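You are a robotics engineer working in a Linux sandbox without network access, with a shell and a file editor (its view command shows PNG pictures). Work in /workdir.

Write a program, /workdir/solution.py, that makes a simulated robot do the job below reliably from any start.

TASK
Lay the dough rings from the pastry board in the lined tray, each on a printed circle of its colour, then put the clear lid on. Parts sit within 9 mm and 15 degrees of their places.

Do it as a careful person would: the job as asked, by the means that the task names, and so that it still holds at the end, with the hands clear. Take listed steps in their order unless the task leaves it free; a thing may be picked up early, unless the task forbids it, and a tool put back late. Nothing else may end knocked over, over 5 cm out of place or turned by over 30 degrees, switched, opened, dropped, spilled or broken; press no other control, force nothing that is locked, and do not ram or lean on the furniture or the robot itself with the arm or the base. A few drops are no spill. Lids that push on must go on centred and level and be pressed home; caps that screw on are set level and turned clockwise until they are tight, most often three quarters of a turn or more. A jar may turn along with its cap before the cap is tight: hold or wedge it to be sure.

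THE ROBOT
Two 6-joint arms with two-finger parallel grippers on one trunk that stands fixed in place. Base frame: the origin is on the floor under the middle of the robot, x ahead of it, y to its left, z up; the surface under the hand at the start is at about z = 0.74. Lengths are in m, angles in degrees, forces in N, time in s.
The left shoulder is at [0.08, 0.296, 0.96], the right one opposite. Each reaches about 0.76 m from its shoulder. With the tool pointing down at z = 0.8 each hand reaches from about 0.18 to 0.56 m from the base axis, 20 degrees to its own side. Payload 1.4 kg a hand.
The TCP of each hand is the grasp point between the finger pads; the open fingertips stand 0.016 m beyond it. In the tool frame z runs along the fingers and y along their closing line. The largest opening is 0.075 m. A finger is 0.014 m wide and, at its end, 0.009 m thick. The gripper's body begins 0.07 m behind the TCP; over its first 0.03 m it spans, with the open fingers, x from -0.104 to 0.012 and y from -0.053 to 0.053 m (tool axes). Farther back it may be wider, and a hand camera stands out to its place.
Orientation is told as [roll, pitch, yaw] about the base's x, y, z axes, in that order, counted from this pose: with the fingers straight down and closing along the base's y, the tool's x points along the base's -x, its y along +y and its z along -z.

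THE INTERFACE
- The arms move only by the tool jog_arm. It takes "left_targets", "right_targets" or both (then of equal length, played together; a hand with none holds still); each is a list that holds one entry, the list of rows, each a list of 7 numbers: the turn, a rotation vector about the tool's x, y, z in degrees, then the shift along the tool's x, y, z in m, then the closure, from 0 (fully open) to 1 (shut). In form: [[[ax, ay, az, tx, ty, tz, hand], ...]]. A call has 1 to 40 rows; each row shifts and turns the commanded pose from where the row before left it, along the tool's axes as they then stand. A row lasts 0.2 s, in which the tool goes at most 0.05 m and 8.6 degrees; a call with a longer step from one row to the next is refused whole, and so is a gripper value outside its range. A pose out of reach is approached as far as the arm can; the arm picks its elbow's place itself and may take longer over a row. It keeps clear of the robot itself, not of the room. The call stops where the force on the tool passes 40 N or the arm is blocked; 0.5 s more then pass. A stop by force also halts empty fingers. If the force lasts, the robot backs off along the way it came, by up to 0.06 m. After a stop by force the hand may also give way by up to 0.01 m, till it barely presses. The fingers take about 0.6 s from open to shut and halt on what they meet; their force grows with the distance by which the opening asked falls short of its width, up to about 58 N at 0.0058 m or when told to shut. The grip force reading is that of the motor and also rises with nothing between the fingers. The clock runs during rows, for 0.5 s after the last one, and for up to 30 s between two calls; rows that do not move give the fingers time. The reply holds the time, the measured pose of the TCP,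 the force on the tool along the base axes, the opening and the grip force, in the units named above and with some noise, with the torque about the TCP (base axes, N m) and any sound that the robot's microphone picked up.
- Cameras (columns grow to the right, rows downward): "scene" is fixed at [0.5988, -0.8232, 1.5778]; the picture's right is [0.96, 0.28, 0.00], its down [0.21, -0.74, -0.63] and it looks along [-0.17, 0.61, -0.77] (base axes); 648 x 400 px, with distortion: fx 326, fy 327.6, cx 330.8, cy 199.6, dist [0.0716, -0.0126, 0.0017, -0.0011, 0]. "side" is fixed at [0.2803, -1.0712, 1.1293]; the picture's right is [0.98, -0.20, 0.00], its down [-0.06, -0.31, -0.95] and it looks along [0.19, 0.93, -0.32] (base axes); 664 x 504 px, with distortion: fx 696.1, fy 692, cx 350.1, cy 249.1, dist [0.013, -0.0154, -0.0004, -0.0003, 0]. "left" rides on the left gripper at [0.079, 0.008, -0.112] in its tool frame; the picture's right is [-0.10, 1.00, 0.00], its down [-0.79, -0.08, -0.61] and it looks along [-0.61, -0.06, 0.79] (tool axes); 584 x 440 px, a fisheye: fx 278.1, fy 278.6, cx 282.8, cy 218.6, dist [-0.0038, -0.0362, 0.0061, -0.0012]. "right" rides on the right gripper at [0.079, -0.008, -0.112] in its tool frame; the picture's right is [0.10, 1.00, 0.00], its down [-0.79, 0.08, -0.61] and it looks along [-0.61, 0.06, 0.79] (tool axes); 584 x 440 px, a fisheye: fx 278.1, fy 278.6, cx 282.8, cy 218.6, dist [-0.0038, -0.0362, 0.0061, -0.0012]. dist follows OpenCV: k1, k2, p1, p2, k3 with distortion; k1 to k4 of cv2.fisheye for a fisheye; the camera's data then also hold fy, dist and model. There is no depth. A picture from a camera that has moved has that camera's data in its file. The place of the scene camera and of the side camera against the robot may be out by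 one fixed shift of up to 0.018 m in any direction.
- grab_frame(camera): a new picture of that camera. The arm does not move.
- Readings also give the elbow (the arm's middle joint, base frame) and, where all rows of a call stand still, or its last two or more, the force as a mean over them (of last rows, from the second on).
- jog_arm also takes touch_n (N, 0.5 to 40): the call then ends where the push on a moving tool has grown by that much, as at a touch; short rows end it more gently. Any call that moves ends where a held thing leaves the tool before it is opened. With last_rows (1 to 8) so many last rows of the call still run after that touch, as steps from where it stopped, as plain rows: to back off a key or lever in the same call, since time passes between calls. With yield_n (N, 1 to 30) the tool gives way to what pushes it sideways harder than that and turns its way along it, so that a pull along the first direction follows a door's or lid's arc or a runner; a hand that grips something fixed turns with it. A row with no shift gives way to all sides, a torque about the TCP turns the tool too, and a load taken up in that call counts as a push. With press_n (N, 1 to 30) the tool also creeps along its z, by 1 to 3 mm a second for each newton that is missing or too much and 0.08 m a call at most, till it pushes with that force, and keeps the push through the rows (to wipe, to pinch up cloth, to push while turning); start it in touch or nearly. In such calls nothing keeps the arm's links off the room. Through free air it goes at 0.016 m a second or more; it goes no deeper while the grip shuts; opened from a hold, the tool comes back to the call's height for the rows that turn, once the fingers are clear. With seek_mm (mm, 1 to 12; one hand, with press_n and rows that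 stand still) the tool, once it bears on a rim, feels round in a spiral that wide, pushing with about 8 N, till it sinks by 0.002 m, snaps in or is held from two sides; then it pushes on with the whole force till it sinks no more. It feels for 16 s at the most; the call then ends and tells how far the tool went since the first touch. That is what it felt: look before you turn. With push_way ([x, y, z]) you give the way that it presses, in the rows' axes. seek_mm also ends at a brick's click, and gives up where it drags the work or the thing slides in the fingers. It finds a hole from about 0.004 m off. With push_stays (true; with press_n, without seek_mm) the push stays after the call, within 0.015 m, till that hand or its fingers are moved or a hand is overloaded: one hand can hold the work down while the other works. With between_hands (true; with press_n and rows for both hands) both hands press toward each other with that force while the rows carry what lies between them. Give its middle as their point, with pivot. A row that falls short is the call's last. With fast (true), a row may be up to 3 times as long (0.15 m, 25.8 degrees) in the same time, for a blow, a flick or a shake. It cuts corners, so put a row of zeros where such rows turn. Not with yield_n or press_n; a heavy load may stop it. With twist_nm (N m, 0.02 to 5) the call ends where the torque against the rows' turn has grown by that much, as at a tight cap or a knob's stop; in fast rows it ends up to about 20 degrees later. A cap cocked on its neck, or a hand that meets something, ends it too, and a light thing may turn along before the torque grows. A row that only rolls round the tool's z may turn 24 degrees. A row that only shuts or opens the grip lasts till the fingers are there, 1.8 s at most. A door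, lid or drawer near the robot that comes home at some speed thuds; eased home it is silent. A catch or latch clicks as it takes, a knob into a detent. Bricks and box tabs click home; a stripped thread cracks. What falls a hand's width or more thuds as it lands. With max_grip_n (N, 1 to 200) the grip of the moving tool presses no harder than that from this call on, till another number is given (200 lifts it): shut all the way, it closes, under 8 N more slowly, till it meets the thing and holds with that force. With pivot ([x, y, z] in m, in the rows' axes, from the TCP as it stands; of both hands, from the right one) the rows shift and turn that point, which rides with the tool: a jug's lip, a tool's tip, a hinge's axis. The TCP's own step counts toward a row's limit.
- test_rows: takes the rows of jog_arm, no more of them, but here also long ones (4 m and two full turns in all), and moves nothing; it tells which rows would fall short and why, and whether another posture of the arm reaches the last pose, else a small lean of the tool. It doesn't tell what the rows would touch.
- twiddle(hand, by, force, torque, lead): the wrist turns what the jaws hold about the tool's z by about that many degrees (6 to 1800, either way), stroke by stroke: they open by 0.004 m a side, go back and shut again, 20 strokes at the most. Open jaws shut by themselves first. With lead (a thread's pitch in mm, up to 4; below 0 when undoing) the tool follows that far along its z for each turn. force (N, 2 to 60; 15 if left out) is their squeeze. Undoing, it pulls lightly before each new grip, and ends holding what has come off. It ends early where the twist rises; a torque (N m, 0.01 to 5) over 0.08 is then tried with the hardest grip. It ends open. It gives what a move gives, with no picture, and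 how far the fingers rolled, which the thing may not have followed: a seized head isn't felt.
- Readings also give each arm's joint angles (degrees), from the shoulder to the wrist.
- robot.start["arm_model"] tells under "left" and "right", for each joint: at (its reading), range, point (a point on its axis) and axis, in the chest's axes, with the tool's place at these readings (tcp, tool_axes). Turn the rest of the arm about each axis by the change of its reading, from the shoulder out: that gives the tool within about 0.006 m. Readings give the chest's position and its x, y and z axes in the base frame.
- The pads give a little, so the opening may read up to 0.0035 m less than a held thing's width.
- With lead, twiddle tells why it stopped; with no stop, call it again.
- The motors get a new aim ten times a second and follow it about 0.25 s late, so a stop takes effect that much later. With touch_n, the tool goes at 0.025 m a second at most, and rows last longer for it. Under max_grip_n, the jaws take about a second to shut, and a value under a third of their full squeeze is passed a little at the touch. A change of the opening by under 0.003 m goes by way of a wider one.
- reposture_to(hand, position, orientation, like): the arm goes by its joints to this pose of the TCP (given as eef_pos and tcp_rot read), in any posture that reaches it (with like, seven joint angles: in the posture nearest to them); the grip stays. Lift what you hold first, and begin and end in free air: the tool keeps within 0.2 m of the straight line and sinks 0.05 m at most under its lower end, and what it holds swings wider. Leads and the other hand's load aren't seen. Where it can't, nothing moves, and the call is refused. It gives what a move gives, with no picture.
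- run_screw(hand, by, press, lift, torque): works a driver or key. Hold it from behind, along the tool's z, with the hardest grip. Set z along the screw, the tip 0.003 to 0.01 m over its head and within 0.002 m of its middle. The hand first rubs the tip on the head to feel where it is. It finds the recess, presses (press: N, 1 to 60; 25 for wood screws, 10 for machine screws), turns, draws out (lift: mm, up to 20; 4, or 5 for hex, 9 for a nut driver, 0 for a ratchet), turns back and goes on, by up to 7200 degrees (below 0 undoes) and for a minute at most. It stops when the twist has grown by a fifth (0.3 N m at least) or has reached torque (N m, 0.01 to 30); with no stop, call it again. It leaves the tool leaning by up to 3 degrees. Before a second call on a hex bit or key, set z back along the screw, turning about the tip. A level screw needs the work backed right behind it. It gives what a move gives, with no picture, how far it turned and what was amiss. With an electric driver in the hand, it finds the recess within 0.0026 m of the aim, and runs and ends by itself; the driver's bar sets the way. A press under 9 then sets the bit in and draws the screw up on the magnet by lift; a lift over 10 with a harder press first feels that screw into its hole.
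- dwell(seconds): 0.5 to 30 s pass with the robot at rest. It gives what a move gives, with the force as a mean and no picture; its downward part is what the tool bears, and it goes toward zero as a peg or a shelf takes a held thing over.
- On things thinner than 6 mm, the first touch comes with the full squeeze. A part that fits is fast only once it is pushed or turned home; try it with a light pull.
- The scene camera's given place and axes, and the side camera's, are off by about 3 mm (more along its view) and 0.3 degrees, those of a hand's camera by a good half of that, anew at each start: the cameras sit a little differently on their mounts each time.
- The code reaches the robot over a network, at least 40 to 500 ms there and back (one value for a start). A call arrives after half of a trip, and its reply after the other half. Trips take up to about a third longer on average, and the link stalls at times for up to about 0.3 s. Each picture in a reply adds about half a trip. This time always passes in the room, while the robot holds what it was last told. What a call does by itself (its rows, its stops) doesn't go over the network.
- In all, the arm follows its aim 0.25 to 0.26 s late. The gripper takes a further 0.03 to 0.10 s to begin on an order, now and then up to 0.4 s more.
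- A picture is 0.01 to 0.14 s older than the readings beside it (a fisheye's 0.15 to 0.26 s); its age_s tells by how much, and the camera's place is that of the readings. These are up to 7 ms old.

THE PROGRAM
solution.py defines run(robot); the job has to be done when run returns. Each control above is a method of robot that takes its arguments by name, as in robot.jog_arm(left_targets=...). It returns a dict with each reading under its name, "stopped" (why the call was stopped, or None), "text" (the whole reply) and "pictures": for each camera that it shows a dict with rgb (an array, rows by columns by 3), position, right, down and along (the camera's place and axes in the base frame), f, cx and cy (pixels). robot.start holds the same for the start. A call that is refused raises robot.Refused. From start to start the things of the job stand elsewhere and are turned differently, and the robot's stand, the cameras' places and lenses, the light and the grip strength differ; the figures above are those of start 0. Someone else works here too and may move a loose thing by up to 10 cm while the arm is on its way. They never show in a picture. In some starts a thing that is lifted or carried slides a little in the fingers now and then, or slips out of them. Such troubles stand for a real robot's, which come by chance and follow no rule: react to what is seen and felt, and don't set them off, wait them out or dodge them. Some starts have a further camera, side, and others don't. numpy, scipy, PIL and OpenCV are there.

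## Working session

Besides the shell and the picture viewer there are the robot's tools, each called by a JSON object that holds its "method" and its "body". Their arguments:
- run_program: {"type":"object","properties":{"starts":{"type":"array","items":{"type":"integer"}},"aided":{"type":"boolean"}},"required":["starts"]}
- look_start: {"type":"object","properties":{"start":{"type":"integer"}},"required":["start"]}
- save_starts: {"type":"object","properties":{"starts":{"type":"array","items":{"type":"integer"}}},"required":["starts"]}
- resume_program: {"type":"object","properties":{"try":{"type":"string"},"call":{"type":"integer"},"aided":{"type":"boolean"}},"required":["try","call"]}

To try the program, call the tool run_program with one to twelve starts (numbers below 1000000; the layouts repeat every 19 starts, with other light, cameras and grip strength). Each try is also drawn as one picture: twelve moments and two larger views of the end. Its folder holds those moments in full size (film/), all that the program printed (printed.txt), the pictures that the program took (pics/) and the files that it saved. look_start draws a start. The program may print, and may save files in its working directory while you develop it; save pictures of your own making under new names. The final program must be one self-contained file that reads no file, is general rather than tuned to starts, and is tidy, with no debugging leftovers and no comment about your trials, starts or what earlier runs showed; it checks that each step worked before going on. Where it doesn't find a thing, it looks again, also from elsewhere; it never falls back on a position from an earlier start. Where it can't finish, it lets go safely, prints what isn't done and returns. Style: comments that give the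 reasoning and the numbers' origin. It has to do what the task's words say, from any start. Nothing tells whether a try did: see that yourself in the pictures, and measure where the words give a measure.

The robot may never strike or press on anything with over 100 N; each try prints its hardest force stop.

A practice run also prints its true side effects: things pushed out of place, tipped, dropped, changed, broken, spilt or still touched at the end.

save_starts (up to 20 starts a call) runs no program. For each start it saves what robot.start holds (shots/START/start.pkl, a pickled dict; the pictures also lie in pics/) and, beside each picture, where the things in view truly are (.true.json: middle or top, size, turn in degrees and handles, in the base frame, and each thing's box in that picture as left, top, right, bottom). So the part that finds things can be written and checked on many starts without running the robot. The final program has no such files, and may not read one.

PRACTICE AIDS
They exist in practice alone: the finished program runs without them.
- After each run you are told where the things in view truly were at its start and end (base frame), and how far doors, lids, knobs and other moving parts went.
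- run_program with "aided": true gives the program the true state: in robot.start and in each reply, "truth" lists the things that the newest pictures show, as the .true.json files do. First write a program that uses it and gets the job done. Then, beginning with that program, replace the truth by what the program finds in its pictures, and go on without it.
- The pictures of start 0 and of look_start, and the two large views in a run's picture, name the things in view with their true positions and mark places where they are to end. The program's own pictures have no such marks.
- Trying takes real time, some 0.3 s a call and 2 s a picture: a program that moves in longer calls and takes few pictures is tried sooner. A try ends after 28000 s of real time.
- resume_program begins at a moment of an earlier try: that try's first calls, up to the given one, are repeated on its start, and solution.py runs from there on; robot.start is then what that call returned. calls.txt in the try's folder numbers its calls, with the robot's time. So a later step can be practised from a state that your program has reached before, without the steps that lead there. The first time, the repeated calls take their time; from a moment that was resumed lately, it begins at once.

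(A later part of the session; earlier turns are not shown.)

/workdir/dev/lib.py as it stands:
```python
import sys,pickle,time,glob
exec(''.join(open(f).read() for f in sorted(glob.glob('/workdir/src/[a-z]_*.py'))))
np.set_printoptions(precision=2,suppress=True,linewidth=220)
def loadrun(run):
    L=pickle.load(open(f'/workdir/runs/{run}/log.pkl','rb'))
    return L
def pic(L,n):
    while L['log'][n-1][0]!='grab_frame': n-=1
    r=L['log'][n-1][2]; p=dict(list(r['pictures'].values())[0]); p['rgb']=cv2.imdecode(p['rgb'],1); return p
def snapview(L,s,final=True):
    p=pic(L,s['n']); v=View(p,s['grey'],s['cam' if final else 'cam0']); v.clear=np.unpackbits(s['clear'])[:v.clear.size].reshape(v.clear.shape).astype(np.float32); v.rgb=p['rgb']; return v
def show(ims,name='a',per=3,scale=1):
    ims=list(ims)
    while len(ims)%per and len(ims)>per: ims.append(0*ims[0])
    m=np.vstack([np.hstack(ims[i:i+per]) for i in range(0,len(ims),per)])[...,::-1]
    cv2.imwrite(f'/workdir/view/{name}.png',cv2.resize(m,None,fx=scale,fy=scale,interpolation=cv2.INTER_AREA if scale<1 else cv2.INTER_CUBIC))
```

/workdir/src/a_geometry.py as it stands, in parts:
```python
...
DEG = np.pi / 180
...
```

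{"method": "run_program", "body": {"starts": [69,67,64,61,68,60,66,74], "aided": true}}

```text
start 69: the program ran to its end; ended at 1094 s after 579 calls; force stops 0; side effects: none; picture: runs/012_start69/film.png
truly, at the start (base frame, m): lined tray middle [0.595, -0.208, 0.761], turned -91.0 degrees; plain dough ring middle [0.731, 0.245, 0.748], turned 158.0 degrees; plain dough ring middle [0.459, 0.007, 0.757], turned -161.0 degrees; plain dough ring middle [0.591, 0.336, 0.748], turned -137.0 degrees; plain dough ring middle [0.53, 0.243, 0.757], turned -94.0 degrees; plain dough ring middle [0.569, -0.013, 0.757], turned 83.0 degrees; cocoa dough ring middle [0.458, 0.223, 0.757], turned -2.0 degrees; cocoa dough ring middle [0.724, -0.012, 0.748], turned 132.0 degrees; cocoa dough ring middle [0.388, 0.151, 0.757], turned 157.0 degrees; cocoa dough ring middle [0.459, 0.078, 0.757], turned 132.0 degrees; cocoa dough ring middle [0.604, 0.223, 0.757], turned 174.0 degrees; pandan dough ring middle [0.387, 0.007, 0.757], turned -69.0 degrees; pandan dough ring middle [0.366, 0.345, 0.748], turned -153.0 degrees; pandan dough ring middle [0.363, 0.233, 0.757], turned -120.0 degrees; pandan dough ring middle [0.779, 0.102, 0.748], turned -73.0 degrees; pandan dough ring middle [0.531, 0.079, 0.757], turned 40.0 degrees
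truly, at the end (base frame, m): lined tray middle [0.595, -0.208, 0.761], turned -91.0 degrees; plain dough ring middle [0.478, -0.141, 0.752], turned 121.0 degrees; plain dough ring middle [0.713, -0.149, 0.752], turned -169.0 degrees; plain dough ring middle [0.539, -0.143, 0.752], turned 180.0 degrees; plain dough ring middle [0.595, -0.142, 0.752], turned -117.0 degrees; plain dough ring middle [0.657, -0.145, 0.752], turned 85.0 degrees; cocoa dough ring middle [0.593, -0.209, 0.752], turned -63.0 degrees; cocoa dough ring middle [0.48, -0.207, 0.752], turned 44.0 degrees; cocoa dough ring middle [0.654, -0.21, 0.752], turned 91.0 degrees; cocoa dough ring middle [0.714, -0.21, 0.752], turned 84.0 degrees; cocoa dough ring middle [0.536, -0.208, 0.752], turned 104.0 degrees; pandan dough ring middle [0.712, -0.274, 0.752], turned -141.0 degrees; pandan dough ring middle [0.535, -0.269, 0.752], turned 169.0 degrees; pandan dough ring middle [0.592, -0.272, 0.752], turned -149.0 degrees; pandan dough ring middle [0.475, -0.27, 0.752], turned -103.0 degrees; pandan dough ring middle [0.653, -0.273, 0.752], turned 45.0 degrees
774 Setback: the left arm stopped: row 22 steps farther than a row can; nothing moved
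781 Setback: the left arm stopped: row 22 steps farther than a row can; nothing moved
789 Setback: the left arm stopped: row 22 steps farther than a row can; nothing moved
796 Setback: the left arm stopped: row 22 steps farther than a row can; nothing moved
804 Setback: the left arm stopped: row 22 steps farther than a row can; nothing moved
The rings lie on their circles and the lid is on.
TRUE n 15 worst 3.3 mean 1.7 tray [0. 0.]

start 67: the program ran to its end; ended at 920 s after 431 calls; force stops 0; side effects: none; picture: runs/012_start67/film.png
truly, at the start (base frame, m): lined tray middle [0.374, -0.149, 0.761], turned -92.0 degrees; plain dough ring middle [0.204, 0.297, 0.757], turned -162.0 degrees; plain dough ring middle [0.309, 0.057, 0.757], turned -161.0 degrees; plain dough ring middle [0.381, 0.201, 0.757], turned -27.0 degrees; plain dough ring middle [0.237, 0.129, 0.757], turned -136.0 degrees; plain dough ring middle [0.549, 0.176, 0.748], turned 104.0 degrees; cocoa dough ring middle [0.308, 0.273, 0.757], turned -2.0 degrees; cocoa dough ring middle [0.398, 0.033, 0.757], turned 21.0 degrees; cocoa dough ring middle [0.238, 0.201, 0.757], turned 157.0 degrees; cocoa dough ring middle [0.309, 0.128, 0.757], turned 132.0 degrees; cocoa dough ring middle [0.517, 0.397, 0.748], turned -145.0 degrees; pandan dough ring middle [0.237, 0.057, 0.757], turned -69.0 degrees; pandan dough ring middle [0.642, -0.035, 0.748], turned 2.0 degrees; pandan dough ring middle [0.453, 0.202, 0.757], turned -119.0 degrees; pandan dough ring middle [0.363, 0.369, 0.748], turned 62.0 degrees; pandan dough ring middle [0.381, 0.129, 0.757], turned 40.0 degrees
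truly, at the end (base frame, m): lined tray middle [0.378, -0.151, 0.761], turned -92.0 degrees; plain dough ring middle [0.264, -0.083, 0.752], turned -167.0 degrees; plain dough ring middle [0.496, -0.092, 0.752], turned -160.0 degrees; plain dough ring middle [0.381, -0.087, 0.752], turned -49.0 degrees; plain dough ring middle [0.323, -0.085, 0.752], turned -147.0 degrees; plain dough ring middle [0.438, -0.088, 0.752], turned 66.0 degrees; cocoa dough ring middle [0.319, -0.15, 0.752], turned -4.0 degrees; cocoa dough ring middle [0.494, -0.157, 0.752], turned -5.0 degrees; cocoa dough ring middle [0.263, -0.148, 0.752], turned 158.0 degrees; cocoa dough ring middle [0.378, -0.15, 0.752], turned 135.0 degrees; cocoa dough ring middle [0.436, -0.154, 0.752], turned 163.0 degrees; pandan dough ring middle [0.258, -0.213, 0.752], turned -47.0 degrees; pandan dough ring middle [0.432, -0.217, 0.752], turned 31.0 degrees; pandan dough ring middle [0.318, -0.214, 0.752], turned -121.0 degrees; pandan dough ring middle [0.376, -0.217, 0.752], turned 1.0 degrees; pandan dough ring middle [0.49, -0.219, 0.752], turned 22.0 degrees
389 Setback: the jaws closed to 0.000 m, not on a ring
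504 Setback: the right arm stopped: right hand out of reach, approached as far as the arm can
514 Setback: a ring is not where it was
The rings lie on their circles and the lid is on.
TRUE n 15 worst 3.1 mean 1.7 tray [ 4. -2.]

start 64: the program ran to its end; ended at 1250 s after 556 calls; force stops 0; side effects: none; picture: runs/012_start64/film.png
truly, at the start (base frame, m): lined tray middle [0.504, -0.204, 0.761], turned -91.0 degrees; plain dough ring middle [0.473, 0.353, 0.748], turned -16.0 degrees; plain dough ring middle [0.566, 0.025, 0.757], turned -58.0 degrees; plain dough ring middle [0.481, 0.151, 0.757], turned -27.0 degrees; plain dough ring middle [0.315, 0.078, 0.757], turned -5.0 degrees; plain dough ring middle [0.67, 0.079, 0.748], turned -136.0 degrees; cocoa dough ring middle [0.408, 0.223, 0.757], turned -2.0 degrees; cocoa dough ring middle [0.481, 0.006, 0.757], turned 107.0 degrees; cocoa dough ring middle [0.332, 0.195, 0.757], turned -168.0 degrees; cocoa dough ring middle [0.409, 0.078, 0.757], turned 132.0 degrees; cocoa dough ring middle [0.604, 0.24, 0.754], turned 28.0 degrees; pandan dough ring middle [0.279, -0.01, 0.753], turned 166.0 degrees; pandan dough ring middle [0.299, 0.305, 0.748], turned -82.0 degrees; pandan dough ring middle [0.553, 0.152, 0.757], turned -119.0 degrees; pandan dough ring middle [0.392, 0.338, 0.748], turned 100.0 degrees; pandan dough ring middle [0.747, -0.068, 0.748], turned 47.0 degrees
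truly, at the end (base frame, m): lined tray middle [0.504, -0.204, 0.761], turned -91.0 degrees; plain dough ring middle [0.446, -0.139, 0.752], turned -73.0 degrees; plain dough ring middle [0.622, -0.14, 0.752], turned -46.0 degrees; plain dough ring middle [0.506, -0.14, 0.752], turned -24.0 degrees; plain dough ring middle [0.562, -0.138, 0.752], turned -35.0 degrees; plain dough ring middle [0.389, -0.138, 0.752], turned -151.0 degrees; cocoa dough ring middle [0.444, -0.204, 0.752], turned -33.0 degrees; cocoa dough ring middle [0.563, -0.206, 0.752], turned 82.0 degrees; cocoa dough ring middle [0.504, -0.205, 0.752], turned 131.0 degrees; cocoa dough ring middle [0.619, -0.206, 0.752], turned 94.0 degrees; cocoa dough ring middle [0.385, -0.201, 0.752], turned -1.0 degrees; pandan dough ring middle [0.502, -0.266, 0.752], turned 149.0 degrees; pandan dough ring middle [0.442, -0.266, 0.752], turned -81.0 degrees; pandan dough ring middle [0.622, -0.271, 0.752], turned 160.0 degrees; pandan dough ring middle [0.56, -0.27, 0.752], turned 53.0 degrees; pandan dough ring middle [0.386, -0.267, 0.752], turned 90.0 degrees
The rings lie on their circles and the lid is on.
TRUE n 15 worst 3.3 mean 1.7 tray [0. 0.]

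start 61: the program ran to its end; ended at 769 s after 415 calls; force stops 0; side effects: none; picture: runs/012_start61/film.png
truly, at the start (base frame, m): lined tray middle [0.484, -0.203, 0.761], turned -89.0 degrees; plain dough ring middle [0.3, 0.233, 0.757], turned -9.0 degrees; plain dough ring middle [0.45, -0.003, 0.757], turned 9.0 degrees; plain dough ring middle [0.52, 0.301, 0.748], turned -11.0 degrees; plain dough ring middle [0.337, 0.079, 0.757], turned -136.0 degrees; plain dough ring middle [0.644, 0.026, 0.748], turned -70.0 degrees; cocoa dough ring middle [0.314, 0.337, 0.748], turned 163.0 degrees; cocoa dough ring middle [0.648, 0.302, 0.748], turned -80.0 degrees; cocoa dough ring middle [0.338, 0.151, 0.757], turned 157.0 degrees; cocoa dough ring middle [0.459, 0.077, 0.757], turned -6.0 degrees; cocoa dough ring middle [0.369, 0.246, 0.757], turned 2.0 degrees; pandan dough ring middle [0.541, 0.073, 0.757], turned -92.0 degrees; pandan dough ring middle [0.481, 0.224, 0.757], turned -94.0 degrees; pandan dough ring middle [0.756, 0.035, 0.748], turned -166.0 degrees; pandan dough ring middle [0.409, 0.151, 0.757], turned 65.0 degrees; pandan dough ring middle [0.519, 0.145, 0.757], turned -88.0 degrees
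truly, at the end (base frame, m): lined tray middle [0.481, -0.197, 0.761], turned -87.0 degrees; plain dough ring middle [0.479, -0.132, 0.752], turned -9.0 degrees; plain dough ring middle [0.598, -0.124, 0.752], turned 14.0 degrees; plain dough ring middle [0.423, -0.135, 0.752], turned -128.0 degrees; plain dough ring middle [0.538, -0.131, 0.752], turned -142.0 degrees; plain dough ring middle [0.362, -0.138, 0.752], turned -77.0 degrees; cocoa dough ring middle [0.423, -0.2, 0.752], turned 27.0 degrees; cocoa dough ring middle [0.364, -0.203, 0.752], turned -103.0 degrees; cocoa dough ring middle [0.54, -0.195, 0.752], turned 112.0 degrees; cocoa dough ring middle [0.598, -0.192, 0.752], turned -38.0 degrees; cocoa dough ring middle [0.482, -0.199, 0.752], turned -44.0 degrees; pandan dough ring middle [0.542, -0.257, 0.752], turned -82.0 degrees; pandan dough ring middle [0.425, -0.264, 0.752], turned -124.0 degrees; pandan dough ring middle [0.366, -0.265, 0.752], turned 166.0 degrees; pandan dough ring middle [0.601, -0.259, 0.752], turned 49.0 degrees; pandan dough ring middle [0.487, -0.261, 0.752], turned -175.0 degrees
181 Setback: a ring is not where it was
The rings lie on their circles and the lid is on.
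TRUE n 15 worst 4.1 mean 2.1 tray [-3.  6.]

start 68: the program ran to its end; ended at 818 s after 434 calls; force stops 0; side effects: none; picture: runs/012_start68/film.png
truly, at the start (base frame, m): lined tray middle [0.52, -0.095, 0.761], turned -90.0 degrees; plain dough ring middle [0.374, 0.368, 0.756], turned -167.0 degrees; plain dough ring middle [0.493, 0.081, 0.757], turned 9.0 degrees; plain dough ring middle [0.648, 0.429, 0.748], turned 21.0 degrees; plain dough ring middle [0.387, 0.179, 0.757], turned -136.0 degrees; plain dough ring middle [0.775, 0.101, 0.748], turned -177.0 degrees; cocoa dough ring middle [0.458, 0.323, 0.757], turned -2.0 degrees; cocoa dough ring middle [0.607, 0.088, 0.757], turned -151.0 degrees; cocoa dough ring middle [0.388, 0.251, 0.757], turned 157.0 degrees; cocoa dough ring middle [0.459, 0.178, 0.757], turned 132.0 degrees; cocoa dough ring middle [0.562, 0.43, 0.748], turned 134.0 degrees; pandan dough ring middle [0.387, 0.107, 0.757], turned -69.0 degrees; pandan dough ring middle [0.604, 0.178, 0.757], turned 136.0 degrees; pandan dough ring middle [0.759, 0.29, 0.748], turned 35.0 degrees; pandan dough ring middle [0.459, 0.251, 0.757], turned 65.0 degrees; pandan dough ring middle [0.534, 0.257, 0.757], turned -100.0 degrees
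truly, at the end (base frame, m): lined tray middle [0.52, -0.096, 0.761], turned -90.0 degrees; plain dough ring middle [0.401, -0.03, 0.752], turned 63.0 degrees; plain dough ring middle [0.638, -0.03, 0.752], turned -43.0 degrees; plain dough ring middle [0.519, -0.033, 0.752], turned -40.0 degrees; plain dough ring middle [0.578, -0.033, 0.752], turned -159.0 degrees; plain dough ring middle [0.46, -0.032, 0.752], turned 145.0 degrees; cocoa dough ring middle [0.461, -0.096, 0.752], turned -45.0 degrees; cocoa dough ring middle [0.52, -0.097, 0.752], turned -170.0 degrees; cocoa dough ring middle [0.581, -0.097, 0.752], turned 125.0 degrees; cocoa dough ring middle [0.637, -0.096, 0.752], turned 108.0 degrees; cocoa dough ring middle [0.403, -0.096, 0.752], turned 99.0 degrees; pandan dough ring middle [0.635, -0.16, 0.752], turned -83.0 degrees; pandan dough ring middle [0.462, -0.162, 0.752], turned 102.0 degrees; pandan dough ring middle [0.402, -0.161, 0.752], turned -5.0 degrees; pandan dough ring middle [0.58, -0.159, 0.752], turned 40.0 degrees; pandan dough ring middle [0.518, -0.16, 0.752], turned -127.0 degrees
421 Setback: a ring is not where it was
The rings lie on their circles and the lid is on.
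TRUE n 15 worst 2.5 mean 1.5 tray [ 0. -1.]

start 60: the program ran to its end; ended at 1027 s after 465 calls; force stops 1, the hardest at 40 N; side effects: none; picture: runs/012_start60/film.png
truly, at the start (base frame, m): lined tray middle [0.509, -0.189, 0.761], turned -91.0 degrees; plain dough ring middle [0.337, 0.223, 0.757], turned 90.0 degrees; plain dough ring middle [0.409, 0.007, 0.757], turned -161.0 degrees; plain dough ring middle [0.498, 0.213, 0.757], turned -106.0 degrees; plain dough ring middle [0.337, 0.079, 0.757], turned -136.0 degrees; plain dough ring middle [0.609, 0.119, 0.753], turned -118.0 degrees; cocoa dough ring middle [0.411, 0.31, 0.748], turned -173.0 degrees; cocoa dough ring middle [0.74, 0.121, 0.748], turned 151.0 degrees; cocoa dough ring middle [0.338, 0.151, 0.757], turned 157.0 degrees; cocoa dough ring middle [0.409, 0.078, 0.757], turned 132.0 degrees; cocoa dough ring middle [0.33, 0.304, 0.748], turned -156.0 degrees; pandan dough ring middle [0.337, 0.007, 0.757], turned -69.0 degrees; pandan dough ring middle [0.505, 0.323, 0.748], turned -74.0 degrees; pandan dough ring middle [0.661, 0.011, 0.748], turned 108.0 degrees; pandan dough ring middle [0.63, 0.313, 0.748], turned -13.0 degrees; pandan dough ring middle [0.497, 0.012, 0.757], turned 168.0 degrees
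truly, at the end (base frame, m): lined tray middle [0.505, -0.186, 0.761], turned -95.0 degrees; plain dough ring middle [0.511, -0.122, 0.752], turned 56.0 degrees; plain dough ring middle [0.627, -0.133, 0.752], turned -176.0 degrees; plain dough ring middle [0.393, -0.111, 0.752], turned -134.0 degrees; plain dough ring middle [0.572, -0.127, 0.752], turned -166.0 degrees; plain dough ring middle [0.456, -0.118, 0.752], turned -153.0 degrees; cocoa dough ring middle [0.447, -0.181, 0.752], turned 81.0 degrees; cocoa dough ring middle [0.386, -0.173, 0.752], turned 123.0 degrees; cocoa dough ring middle [0.564, -0.193, 0.752], turned 93.0 degrees; cocoa dough ring middle [0.623, -0.196, 0.752], turned 89.0 degrees; cocoa dough ring middle [0.508, -0.187, 0.752], turned -2.0 degrees; pandan dough ring middle [0.613, -0.263, 0.752], turned -83.0 degrees; pandan dough ring middle [0.499, -0.249, 0.752], turned -122.0 degrees; pandan dough ring middle [0.384, -0.239, 0.752], turned 123.0 degrees; pandan dough ring middle [0.439, -0.245, 0.752], turned -58.0 degrees; pandan dough ring middle [0.557, -0.255, 0.752], turned 79.0 degrees
842 Setback: the jaws closed to 0.000 m, not on a ring
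852 Setback: the right arm stopped: stopped in row 3 (right hand): the force on the tool passed its limit at 40 N (the read
882 Setback: the jaws closed to 0.000 m, not on a ring
911 Setback: the right arm stopped: stopped in row 6 (right hand): the held thing left the tool; the commanded pose is now 
The rings lie on their circles and the lid is on.
TRUE n 15 worst 4.3 mean 2.0 tray [-4.  3.]

start 66: the program ran to its end; ended at 934 s after 506 calls; force stops 0; side effects: none; picture: runs/012_start66/film.png
truly, at the start (base frame, m): lined tray middle [0.47, -0.195, 0.761], turned -90.0 degrees; plain dough ring middle [0.312, 0.196, 0.757], turned -68.0 degrees; plain dough ring middle [0.409, 0.007, 0.757], turned -161.0 degrees; plain dough ring middle [0.481, 0.151, 0.757], turned -27.0 degrees; plain dough ring middle [0.304, 0.089, 0.757], turned -36.0 degrees; plain dough ring middle [0.595, 0.001, 0.757], turned 170.0 degrees; cocoa dough ring middle [0.408, 0.223, 0.757], turned -2.0 degrees; cocoa dough ring middle [0.577, 0.1, 0.757], turned -98.0 degrees; cocoa dough ring middle [0.419, 0.318, 0.748], turned 95.0 degrees; cocoa dough ring middle [0.409, 0.078, 0.757], turned 132.0 degrees; cocoa dough ring middle [0.606, 0.269, 0.754], turned 131.0 degrees; pandan dough ring middle [0.312, -0.011, 0.757], turned 61.0 degrees; pandan dough ring middle [0.481, 0.223, 0.757], turned -94.0 degrees; pandan dough ring middle [0.732, 0.162, 0.748], turned 43.0 degrees; pandan dough ring middle [0.309, 0.358, 0.748], turned -63.0 degrees; pandan dough ring middle [0.687, 0.007, 0.748], turned 3.0 degrees
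truly, at the end (base frame, m): lined tray middle [0.471, -0.192, 0.761], turned -90.0 degrees; plain dough ring middle [0.417, -0.127, 0.752], turned -95.0 degrees; plain dough ring middle [0.589, -0.127, 0.752], turned -160.0 degrees; plain dough ring middle [0.474, -0.133, 0.752], turned -56.0 degrees; plain dough ring middle [0.532, -0.126, 0.752], turned -74.0 degrees; plain dough ring middle [0.357, -0.127, 0.752], turned -177.0 degrees; cocoa dough ring middle [0.528, -0.194, 0.752], turned -64.0 degrees; cocoa dough ring middle [0.473, -0.19, 0.752], turned -175.0 degrees; cocoa dough ring middle [0.412, -0.193, 0.752], turned 46.0 degrees; cocoa dough ring middle [0.589, -0.193, 0.752], turned 96.0 degrees; cocoa dough ring middle [0.351, -0.194, 0.752], turned 108.0 degrees; pandan dough ring middle [0.587, -0.26, 0.752], turned 50.0 degrees; pandan dough ring middle [0.529, -0.257, 0.752], turned -124.0 degrees; pandan dough ring middle [0.472, -0.254, 0.752], turned 5.0 degrees; pandan dough ring middle [0.351, -0.256, 0.752], turned -34.0 degrees; pandan dough ring middle [0.411, -0.257, 0.752], turned -21.0 degrees
The rings lie on their circles and the lid is on.
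TRUE n 15 worst 6.1 mean 2.7 tray [1. 3.]

start 74: the program ran to its end; ended at 551 s after 260 calls; force stops 0; side effects: none; picture: runs/012_start74/film.png
truly, at the start (base frame, m): lined tray middle [0.385, -0.182, 0.761], turned -85.0 degrees; plain dough ring middle [0.237, 0.273, 0.757], turned 90.0 degrees; plain dough ring middle [0.29, 0.035, 0.757], turned 177.0 degrees; plain dough ring middle [0.357, 0.401, 0.748], turned 62.0 degrees; plain dough ring middle [0.265, 0.375, 0.748], turned -16.0 degrees; plain dough ring middle [0.453, 0.129, 0.757], turned -52.0 degrees; cocoa dough ring middle [0.308, 0.273, 0.757], turned -2.0 degrees; cocoa dough ring middle [0.381, 0.056, 0.757], turned 107.0 degrees; cocoa dough ring middle [0.189, 0.191, 0.755], turned -91.0 degrees; cocoa dough ring middle [0.309, 0.128, 0.757], turned 132.0 degrees; cocoa dough ring middle [0.46, 0.322, 0.755], turned 86.0 degrees; pandan dough ring middle [0.189, 0.116, 0.755], turned 128.0 degrees; pandan dough ring middle [0.669, 0.044, 0.748], turned 13.0 degrees; pandan dough ring middle [0.421, 0.238, 0.757], turned 33.0 degrees; pandan dough ring middle [0.309, 0.201, 0.757], turned 65.0 degrees; pandan dough ring middle [0.381, 0.129, 0.757], turned 40.0 degrees
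truly, at the end (base frame, m): lined tray middle [0.385, -0.183, 0.761], turned -85.0 degrees; plain dough ring middle [0.237, 0.274, 0.757], turned 90.0 degrees; plain dough ring middle [0.437, -0.112, 0.752], turned 159.0 degrees; plain dough ring middle [0.377, -0.118, 0.752], turned 4.0 degrees; plain dough ring middle [0.266, 0.379, 0.748], turned -16.0 degrees; plain dough ring middle [0.498, -0.107, 0.752], turned -54.0 degrees; cocoa dough ring middle [0.327, -0.188, 0.752], turned -3.0 degrees; cocoa dough ring middle [0.502, -0.174, 0.752], turned 74.0 degrees; cocoa dough ring middle [0.189, 0.191, 0.755], turned -91.0 degrees; cocoa dough ring middle [0.443, -0.179, 0.752], turned 100.0 degrees; cocoa dough ring middle [0.383, -0.182, 0.752], turned 45.0 degrees; pandan dough ring middle [0.188, 0.117, 0.755], turned 128.0 degrees; pandan dough ring middle [0.669, 0.044, 0.748], turned 13.0 degrees; pandan dough ring middle [0.39, -0.245, 0.752], turned -91.0 degrees; pandan dough ring middle [0.449, -0.241, 0.752], turned 16.0 degrees; pandan dough ring middle [0.507, -0.237, 0.752], turned 31.0 degrees
474 Setback: the left arm stopped: row 27 steps farther than a row can; nothing moved
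483 Setback: the left arm stopped: row 23 steps farther than a row can; nothing moved
492 Setback: the left arm stopped: row 23 steps farther than a row can; nothing moved
500 Setback: the left arm stopped: row 23 steps farther than a row can; nothing moved
509 Setback: the left arm stopped: row 23 steps farther than a row can; nothing moved
517 Setback: the left arm stopped: row 23 steps farther than a row can; nothing moved
526 Setback: the left arm stopped: row 23 steps farther than a row can; nothing moved
535 Setback: the left arm stopped: row 23 steps farther than a row can; nothing moved
Not done: the rings are not all laid; the lid is not on
TRUE n 15 worst 506.1 mean 135.1 tray [ 0. -1.]
```

```bash
cd /workdir; grep -n -B7 -m1 "SETBACK" runs/012_start74/events.txt | cut -c1-190; grep -A2 "SETBACK" runs/012_start74/events.txt | grep "PICK\|DRAW" | cut -c1-150 | uniq -f2; echo; grep -B5 -m1 "SETBACK" runs/012_start69/events.txt | cut -c1-250
cd dev; cat > t9.py <<'E'
from lib import *
for run in ('012_start74','012_start69'):
    L=loadrun(run); M=L['moves']
    ev=[l for l in open(f'../runs/{run}/events.txt') if 'SETBACK' in l][0]; n=int(ev.split()[0])
    for m in [m for m in M if n-4<=m['n']<=n+5]: print(m['n'],m['hand'],m['q0']/DEG,m['q']/DEG,m['goal']/DEG)
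E
python3 t9.py
```

```text
191-201   451 PICK left plain [271. 373. 748.] cost 4.4 yaw/tilt 61 24 open 73
192-203   460   see l (1, 1) 15 T [-0.2  0.7  0.4]
193-205   463   see l (1, 1) 15 T [0.2 0.3 0.3]
194-207   467   trim [-2.2  0.   0.4] -> [-0.5  0.7  0.5] 1
195-209   472   grip 0.0501 8.9 at [268.1 372.6 745.6]
196-209   472   held [-2.4 -0.   6.9] 24
197-209   472 LAY [ 327. -128.  752.] 0.006 cost 3.7 yaw/tilt -130 24 open 58
198:210   474 SETBACK the left arm stopped: row 27 steps farther than a row can; nothing moved

402   762   trim [ 0.1 -2.6  0.4] -> [ 0.1 -2.6  0.4] 0
406   770   see l (1, 1) 15 T [-0.3  0.1 -0.2] ~2[ 9.3 -1.7  0.1]
406   770   drawn [690.3 113.4 747. ]
406   770 plan 2 1.8s -16.0
406   770 DRAW left [690.3 113.4 747. ] to [676.  139.7 757. ] [-16.5 140.  -90. ] [-14.6 140.  -90. ] [10.5 68.9 58.4 13.2 86.4 86.2]
407   774 SETBACK the left arm stopped: row 22 steps farther than a row can; nothing moved
206 left [-13.16   2.4  153.13  11.63 108.    43.1 ] [-13.27   8.58 154.85   3.71 107.89  42.62] [-13.13   8.64 154.54   3.8  108.04  42.96]
207 left [-13.27   8.58 154.85   3.71 107.89  42.62] [-13.35   8.66 154.8    3.4  107.96  43.21] [-13.39   8.52 154.83   3.39 107.84  43.4 ]
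208 left [-13.35   8.66 154.8    3.4  107.96  43.21] [-13.21  10.07 155.38   1.64 108.05  43.32] [-13.47   9.98 155.05   1.78 107.91  43.17]
212 left [-13.44  10.32 155.49   1.28 107.93  43.09] [-13.13  -7.86 147.9   27.45 108.    43.49] [-13.45  -8.33 147.81  27.76 107.9   43.14]
403 left [ 19.5   89.64  34.89 -10.2   93.15 -88.25] [ 19.45  95.74  26.22  -9.41  93.88 -88.28] [ 19.49  95.85  28.    -9.51  93.39 -88.31]
404 left [ 19.45  95.74  26.22  -9.41  93.88 -88.28] [ 20.04  67.59  63.12   6.96  92.63 -86.53] [ 19.89  68.33  63.61   8.59  92.41 -86.51]
405 left [ 20.04  67.59  63.12   6.96  92.63 -86.53] [ 19.95  60.67  61.75  15.05  92.72 -86.59] [ 19.88  60.93  62.01  14.69  92.69 -86.65]
```

```bash
cd /workdir; grep -B6 -A4 "SETBACK" runs/012_start67/events.txt | cut -c1-170 | grep -v inhand; echo; awk '$2>780 && $2<945' runs/012_start60/events.txt | grep -v "inhand\| plan " | cut -c1-230
```

```text
174   368 PICK left pandan [443. 208. 756.] cost 5.0 yaw/tilt -14 34 open 73
176   375   see l (1, 1) 15 T [-0. -0. -0.]
178   378   see l (0, 1) 15 T [0. 0. 0.]
179   380   trim [0.3 0.1 0.8] -> [0.3 0.1 0.8] 0
181   387   grip 0.0001 0.1 at [446.3 207.6 756.4]
182   389   grip 0.0728 0.1 at [446.2 204.8 756.9]
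182   389 SETBACK the jaws closed to 0.000 m, not on a ring
184   393 plan 7 2.1s -17.0
184   393 PICK left pandan [354. 377. 747.] cost 4.9 yaw/tilt 15 34 open 68
186   398   see l (2, 2) 15 T [ 0.2 -0.2  0.5]
188   401   see l (2, 2) 15 T [ 0.1 -0.   0.5]
--
227   484   grip 0.0569 0.0 at [315.3 -79.  755.1]
229   486   see l (9, 9) 15 T [-0.3  0.5 -0.2]
229   486   laid off [ 3.4 -3.9  0.3]
229   486 plan 4 1.1s -12.8
229   486 PICK right pandan [227.  65. 757.] cost 5.0 yaw/tilt 119 34 open 73
232   502   see r (2, 2) 15 T [-0.1 -0.5 -0.6]
233   504 SETBACK the right arm stopped: right hand out of reach, approached as far as the arm can
235   507 plan 4 1.1s -11.2
235   507 PICK right pandan [443. 208. 756.] cost 4.4 yaw/tilt 53 37 open 73
239   514   see r (0, 0) 14 T [0. 0. 0.] -2[443. 208. 756.]
239   514 SETBACK a ring is not where it was
244   529   see l (13, 14) 15 T [0.9 0.9 0.5] +2[428. 128. 757.] ~1[-1.7 -3.9 -0.3] ~1[-2.2 -3.3 -0. ] ~0[-1.9 -3.5  0.2] ~2[-2.7 -4.   0. ] ~2[-3.6 -2.9  1. ] ~1[-1.3 -3
244   529 plan 4 1.0s -15.5
244   529 PICK right pandan [428. 128. 757.] cost 2.2 yaw/tilt 49 24 open 73
247   542   see r (1, 1) 15 T [ 0.1 -0.   0.1]

345   786   see l (8, 8) 16 T [-0.5  0.9 -1.4]
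347   789   see l (3, 3) 16 T [-0.2  0.4 -0.8]
348   792   trim [ 1.3 -0.2  1.6] -> [ 1.3 -0.2  1.6] 0
350   795   grip 0.0504 10.8 at [ 385.  -136.4  756. ]
350   795   held [ 1.3 -0.   6.9] 34
350   795 LAY [ 381. -136.  752.] 0.006 cost 4.2 yaw/tilt -42 34 open 57
352   798   see l (4, 4) 15 T [-0.2  0.1 -0.3]
354   801   see l (0, 0) 15 T [0. 0. 0.]
355   804   trim [-0.9 -0.1  0.8] -> [-0.9 -0.1  0.8] 0
356   805   grip 0.0563 0.1 at [ 382.5 -138.1  756.7]
358   808   see l (9, 9) 16 T [-0.4  0.5 -0.5] ~0[ 2.6 -3.1  1.1]
358   808   laid off [ 1.9 -6.6  1.1]
358   808 PICK right plain [ 674. -174.  748.] cost 38.3 yaw/tilt -6 37 open 57
361   821   see r (2, 2) 16 T [-0.8  0.4 -1.5]
363   824   see r (2, 2) 16 T [0.2 0.2 0.7]
368   834   trim [15.2  5.  29.6] -> [19.3  4.3 25.9] 4
370   840   grip 0.0 8.8 at [ 712.4 -176.1  759.8]
371   842   grip 0.0563 0.1 at [ 713.8 -164.9  759.7]
371   842 SETBACK the jaws closed to 0.000 m, not on a ring
373   846 PICK right plain [ 675. -176.  748.] cost 42.0 yaw/tilt -7 37 open 57
375   849   see r (2, 2) 16 T [-0.5 -0.2 -1. ]
376   852 SETBACK the right arm stopped: stopped in row 3 (right hand): the force on the tool passed its limit at 40 N (the readings are from after the stop); the commanded pose is now the measured one
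378   855 PICK right plain [ 676. -175.  748.] cost 42.7 yaw/tilt -7 37 open 57
382   861   see r (0, 0) 16 T [0. 0. 0.]
384   864   see r (2, 2) 16 T [0.5 0.2 0.9]
389   874   trim [16.6  4.4 30. ] -> [19.5  5.3 29.8] 4
391   881   grip 0.0 17.5 at [ 718.9 -176.9  756.8]
392   882   grip 0.0563 0.0 at [ 713.8 -165.8  755.6]
392   882 SETBACK the jaws closed to 0.000 m, not on a ring
394   887 PICK right plain [ 676. -176.  748.] cost 42.8 yaw/tilt 47 43 open 57
396   893   see r (3, 3) 16 T [1.8 1.  3.4] ~0[-4.9 -3.4 -0. ] ~1[-5.2 -4.  -0.1] ~1[-4.9 -3.3 -0. ] ~2[-4.9 -3.4  0. ] ~2[-4.9 -3.3 -0. ] ~0[-4.4 -2.4  0.1] ~0[-4.9 -3.4  0. ] ~0[-4.9 -3.3 -0. ] ~0[-4.8 -3.3 -0. ] ~1[-4.9 -3.3 -0
398   896   see r (3, 3) 16 T [-0.1  0.   0.6] ~0[-3.  -0.9 -0. ] ~1[-2.9 -1.1 -0.3] ~1[-3.  -0.8 -0. ] ~2[-3.  -0.8  0. ] ~2[-3.  -0.8 -0. ] ~0[-3.8 -1.2  0.4] ~0[-2.9 -0.8 -0.1] ~0[-3.  -0.8 -0. ] ~0[-2.9 -0.8 -0. ] ~1[-3.  -0.8
403   905   trim [-0.6  2.7  9.8] -> [-0.2  2.2  9.3] 4
405   908   grip 0.0516 5.4 at [ 673.4 -174.9  760. ]
405   908   held [14.2  0.  11.7] 49
405   908 LAY [370.  10. 757.] 0.003 cost 2.4 yaw/tilt 45 46 open 73
406   911 SETBACK the right arm stopped: stopped in row 6 (right hand): the held thing left the tool; the commanded pose is now the measured one
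412   922   see r (8, 9) 15 T [-0.2 -1.3 -0.2] ~2[-5.9 -3.  -0. ] ~2[-5.6  1.5 -0. ] ~0[ 4.  -2.6  0.1] ~0[ 4.2  0.6 -0. ] ~0[ 4.7  5.3 -0.1] ~0[ 4.  10.4  0.4] ~1[-0.5  5.5 -0. ] ~2[-5.7  6.   0. ] ~1[ 1.3  8.6 -0.4] ~2[-4.7 10.7
414   926   see r (10, 10) 15 T [-1.1 -0.8  0.5] ~1[ 0.7 -3.6  0.1] ~1[ 3.3 -2.1 -0.1] ~2[ 2.8 -2.  -0.2] ~0[ 2.8 -5.   0.1] ~0[ 3.2 -2.3  0.1] ~0[ 3.5 -1.3  0. ] ~0[ 3.2 -0.2  0.2] ~1[ 3.4 -1.5 -0.1] ~0[ 3.  -0.1  0.2]
414   926 OFFS [ 2  0 -1] [ 0 -1  0] [-2 -3  1] [-2 -1 -1] [0 0 2] [2 0 4] [-1  0  3] [ 1 -2  4] [ 1 -1  0] [-1  0  0] [-1  0 -1] [-3 -1 -1] [-4  2  0] [0 0 0] [-2 -1  3]
416   931   fitlid [ 494.6 -545.5  750.6] [-0.6 -0.  -2.3] change [0.1 2.2 1.1] [-0.6 -0.   0.7]
416   931   fitlid [ 494.6 -545.4  750.4] [-0.8  0.1 -2.2] change [-0.   0.1 -0.3] [-0.1  0.1  0.1]
416   931   see r (15, 15) 15 T [0.8 0.1 0.7]
416   931 LIDSITS False [  44.6 -338.8  -31.9] [-0.7 -0.1  4.6]
418   936   fitlid [ 496.3 -544.3  750.7] [-0.4 -0.1 -2.4] change [ 0.3  0.9 -0.9] [ 0.4  0.1 -0.1]
418   936   see r (7, 7) 15 T [-0.2 -0.3 -0.8]
420   940   fitlid [ 495.6 -544.5  750.1] [-0.2 -0.  -2.4] change [-0.5 -0.1  0.2] [0.1 0.  0. ]
420   940   see r (0, 0) 15 T [0. 0. 0.]
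421   942   trim [ 1.8  0.4 -2.1] -> [ 1.8  0.4 -2.1] 0
```

```bash
cd /workdir/dev; cat > t9.py <<'E'
from lib import *
L=loadrun('012_start67')
for n in (231,233):
    name,k,r=L['log'][n-1]; print(r['text'][:700]); print({a:b for a,b in r.items() if 'reach' in a})
for run in ('012_start67','012_start74','012_start64','012_start66'):
    M=loadrun(run)['moves']
    for h in ('left','right'):
        Q=np.array([m['q'] for m in M if m['hand']==h])/DEG; print(run,h,Q.min(0).round(),Q.max(0).round())
E
python3 t9.py; grep "PICK" ../runs/012_start67/events.txt ../runs/012_start74/events.txt -h | awk '$6<"[300"' | cut -c1-100; grep -h "DRAW\|drawn" ../runs/012_start*/events.txt | cut -c1-150
```

```text
time_s: 501.5
left_eef_pos: [0.3414, 0.2931, 1.1365]
left_tcp_rot: [-0.8, -26.1, 0.2]
left_force: [1.3, -0.8, -0.9]
left_moment: [0.01, -0.06, 0.04]
left_opening: 0.0569
left_grip_force: 0.1
left_joint angles: [1.0, -2.0, 0.0, 69.9, 86.0, 89.7, 1.1]
left_elbow: [0.071, 0.303, 1.223]
right_eef_pos: [0.2309, 0.0786, 0.8452]
right_tcp_rot: [-7.4, -36.7, 123.9]
right_force: [-3.5, -5.4, -1.1]
right_moment: [-0.05, 0.04, -0.06]
right_opening: 0.0726
right_grip_force: 0.1
right_joint angles: [59.0, 22.5, 0.0, 113.1, 19.5, 61.2, -55.9]
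right_elbow: [0.1221, -0.1961, 1.2048]
right joints allow a turn about the tool's z of: [180.0, -20.0]
chest position: [-0.0001, 0.0001, 0.9598]
chest axes: [[1.0, 0
{}
time_s: 503.8
left_eef_pos: [0.3414, 0.2931, 1.1367]
left_tcp_rot: [-0.8, -26.2, 0.2]
left_force: [1.6, -1.1, -1.2]
left_moment: [0.03, -0.05, 0.06]
left_opening: 0.0569
left_grip_force: 0.0
left_joint angles: [1.0, -2.0, 0.0, 69.9, 86.0, 89.7, 1.1]
left_elbow: [0.071, 0.303, 1.223]
right_eef_pos: [0.2301, 0.0775, 0.8337]
right_tcp_rot: [-7.4, -36.8, 123.8]
right_force: [-0.1, 0.0, 3.4]
right_moment: [-0.06, 0.01, -0.04]
right_opening: 0.0726
right_grip_force: 0.1
right_joint angles: [59.0, 23.6, 0.0, 114.6, 16.9, 61.1, -55.8]
right_elbow: [0.125, -0.1908, 1.2029]
right hand out of reach, approached as far as the arm can: row 4 (row 4: the arm would meet the robot's body; short by 0.013 m an
{'right hand out of reach, approached as far as the arm can': "row 4 (row 4: the arm would meet the robot's body; short by 0.013 m and 1.0 degrees)"}
012_start67 left [-13.  -6.  32. -25.  77. -29.] [ 61.  66. 151.  86.  97.  67.]
012_start67 right [-32.  -5.  43. -16.  61. -56.] [ 63.  70. 151.  82.  99.  45.]
012_start74 left [-18.  -8.  38. -11.  76. -29.] [ 64.  67. 155.  86. 108.  43.]
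012_start74 right [-31.  -5.  55.   8.  66. -45.] [ 60.  62. 120.  85.  97.  51.]
012_start64 left [ -6.  -6.  30. -11.  84. -42.] [ 60.  74. 143.  86. 106.  26.]
012_start64 right [-31.  -7.  38. -15.  68. -89.] [ 64.  82. 146.  84. 126.  38.]
012_start66 left [ -3.  -6.  42. -21.  73. -28.] [ 61.  81. 156.  86. 104.  87.]
012_start66 right [-28.  -5.  41. -17.  67. -52.] [ 58.  73. 142.  86. 130.  60.]
 44    94 PICK left plain [295.  61. 760.] cost 4.7 yaw/tilt -45 30 open 66
143   302 PICK left cocoa [298. 135. 757.] cost 1.1 yaw/tilt -41 24 open 69
199   424 PICK left cocoa [298. 281. 757.] cost 2.0 yaw/tilt -35 18 open 73
214   458 PICK left plain [225. 135. 760.] cost 4.8 yaw/tilt -33 6 open 61
229   486 PICK right pandan [227.  65. 757.] cost 5.0 yaw/tilt 119 34 open 73
297   640 PICK left cocoa [228. 209. 757.] cost 4.2 yaw/tilt 2 0 open 73
331   711 PICK right pandan [228.  66. 757.] cost 7.3 yaw/tilt 17 0 open 73
364   779 PICK left plain [195. 306. 759.] cost 6.0 yaw/tilt 2 -24 open 73
 91   198 PICK right plain [295.  33. 759.] cost 2.1 yaw/tilt 73 24 open 73
201   451 PICK left plain [271. 373. 748.] cost 4.4 yaw/tilt 61 24 open 73
290   650 DRAW left [736.8  99.3 747.3] to [640.9 127.8 757.3] [-16.5 128.  -90. ] [-16.5 140.  -90. ] [ 9.4 77.2 50.3  0.8 84.3 86.8]
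299   674   drawn [649.6 123.8 747.4]
316   712 DRAW left [653.2  -7.6 747.4] to [626.6   6.2 757.4] [-27.4 140.  -90. ] [-27.4 140.  -90. ] [20.2 72.  52.  16.6 84.8 86. ]
325   733   drawn [630.7   3.5 747.4]
326   609 DRAW left [751.   30.7 746.9] to [657.8  67.  756.9] [-21.3 116.  -90. ] [-21.3 140.  -90. ] [17.1 89.  36.7 -9.9 87.4 88.5]
335   628   drawn [661.3  63.4 746.9]
365   811 DRAW right [746.3 -60.3 746.6] to [701.3 -38.6 756.6] [ 19.2 128.  -90. ] [ 22.2 140.  -90. ] [ 24.8  79.7  44.3   0.5  96.6 -88.9]
374   831   drawn lost
374   831 DRAW right [747.4 -60.3 747.8] to [717.5 -62.6 757.8] [ 19.2 128.  -90. ] [ 19.9 138.  -90. ] [ 24.7  80.   43.4   1.1  96.6 -89. ]
385   851   drawn [746.9 -59.7 747.8]
385   851 DRAW right [746.9 -59.7 747.8] to [717.  -62.  757.8] [ 19.3 128.  -90. ] [ 19.9 138.  -90. ] [ 24.8  79.9  43.5   1.1  96.6 -89. ]
398   875   drawn [717.  -62.  747.8]
425   938 DRAW right [745.9 -59.1 746.8] to [721.2 -76.  756.8] [ 19.4 128.  -90. ] [ 18.7 138.  -90. ] [ 24.9  79.9  43.7   0.8  96.5 -88.9]
439   974   drawn [721.2 -76.  746.8]
490  1100 DRAW right [745.7 -59.4 746.8] to [700.6 -37.7 756.8] [ 19.3 128.  -90. ] [ 22.3 140.  -90. ] [ 24.8  79.9  43.7   0.9  96.5 -88.9]
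500  1128   drawn [723.3 -52.1 747.8]
500  1128 DRAW right [723.3 -52.1 747.8] to [632.3 -10.6 757.8] [ 20.5 134.  -90. ] [ 26.8 140.  -90. ] [ 26.   76.6  45.5   8.5  96.2 -88.5]
509  1146   drawn [638.7 -10.9 747.8]
272   494 DRAW left [746.3 145.5 746.9] to [648.7 167.4 756.9] [-12.7 130.  -90. ] [-12.7 140.  -90. ] [ 6.5 75.5 52.2  5.8 85.4 86.2]
282   518   drawn lost
288   530 DRAW left [697.7  -8.9 747.1] to [641.6  73.9 757.1] [-25.8 126.  -90. ] [-21.2 140.  -90. ] [19.7 75.8 55.1 -1.4 85.2 86.8]
297   550   drawn [648.   67.9 747.1]
381   700 DRAW left [704.2 -11.9 747.3] to [641.2  18.6 757.3] [-25.8 128.  -90. ] [-25.8 140.  -90. ] [19.8 78.9 46.9  5.7 85.4 86.6]
391   724   drawn [645.8  13.6 747.3]
296   550 DRAW left [768.4 103.  748.9] to [672.  129.8 758.9] [-15.5 122.  -90. ] [-15.5 140.  -90. ] [11.6 81.5 45.4 -9.8 86.4 87.8]
305   571   drawn [677.  124.8 748.9]
322   601 DRAW left [751.5 293.  747. ] to [701.5 293.5 757. ] [ -0.6 136.  -90. ] [ -0.6 140.  -90. ] [-3.5 73.4 51.2  6.8 86.7 86.5]
331   621   drawn [708.7 291.8 747. ]
 61   115 DRAW left [739.6 229.3 747.7] to [689.8 234.4 757.7] [ -5.9 136.  -90. ] [ -5.9 140.  -90. ] [ 0.1 72.7 53.2 10.5 86.7 86.8]
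 71   140   drawn [696.  234.  747.7]
396   744 DRAW left [776.9  86.6 747. ] to [681.  115.1 757. ] [-16.6 114.   90. ] [-16.6 140.   90. ] [ 19.5  91.3  33.9 -10.8  93.4 -88.3]
406   770   drawn [690.3 113.4 747. ]
406   770 DRAW left [690.3 113.4 747. ] to [676.  139.7 757. ] [-16.5 140.  -90. ] [-14.6 140.  -90. ] [10.5 68.9 58.4 13.2 86.4 86.2]
409   776 DRAW left [690.3 113.4 747. ] to [676.  139.7 757. ] [-16.5 140.  -90. ] [-14.6 140.  -90. ] [10.5 68.9 58.4 13.2 86.4 86.2]
414   784 DRAW left [690.3 113.4 747. ] to [676.  139.7 757. ] [-16.5 140.  -90. ] [-14.6 140.  -90. ] [10.5 68.9 58.4 13.2 86.4 86.2]
419   791 DRAW left [690.3 113.4 747. ] to [676.  139.7 757. ] [-16.5 140.  -90. ] [-14.6 140.  -90. ] [10.5 68.9 58.4 13.2 86.4 86.2]
424   799 DRAW left [690.3 113.4 747. ] to [676.  139.7 757. ] [-16.5 140.  -90. ] [-14.6 140.  -90. ] [10.5 68.9 58.4 13.2 86.4 86.2]
429   806 DRAW right [719.3 -27.2 746.8] to [689.5 -31.1 756.8] [ 22.5 126.  -90. ] [ 23.1 136.  -90. ] [ 29.1  78.6  48.7  -5.1  96.  -85. ]
439   832   drawn [699.2 -32.8 746.9]
439   832 DRAW left [690.1 113.4 747. ] to [675.8 139.8 757. ] [-16.5 140.  -90. ] [-14.6 140.  -90. ] [10.5 68.9 58.4 13.2 86.4 86.2]
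451   859   drawn [682.6 133.1 747.1]
483   922 DRAW right [699.5 -32.3 746.8] to [671.8 -43.9 756.8] [ 22.7 134.  -90. ] [ 22.7 140.  -90. ] [ 29.3  75.6  48.3   6.3  95.4 -84.6]
492   939   drawn [682.5 -41.8 746.8]
492   939 DRAW left [682.5 -41.8 746.8] to [680.3  58.1 756.8] [-28.8 128.  -90. ] [-21.3 140.  -90. ] [22.9 79.1 46.4  2.8 85.7 87.1]
502   965   drawn [683.9  48.1 746.8]
502   965 DRAW left [683.9  48.1 746.8] to [674.1 117.4 756.8] [-22. 138. -90.] [-16.6 140.  -90. ] [16.  72.4 52.7 13.4 86.2 86.4]
511   978   drawn [678.6 107.2 746.8]
```

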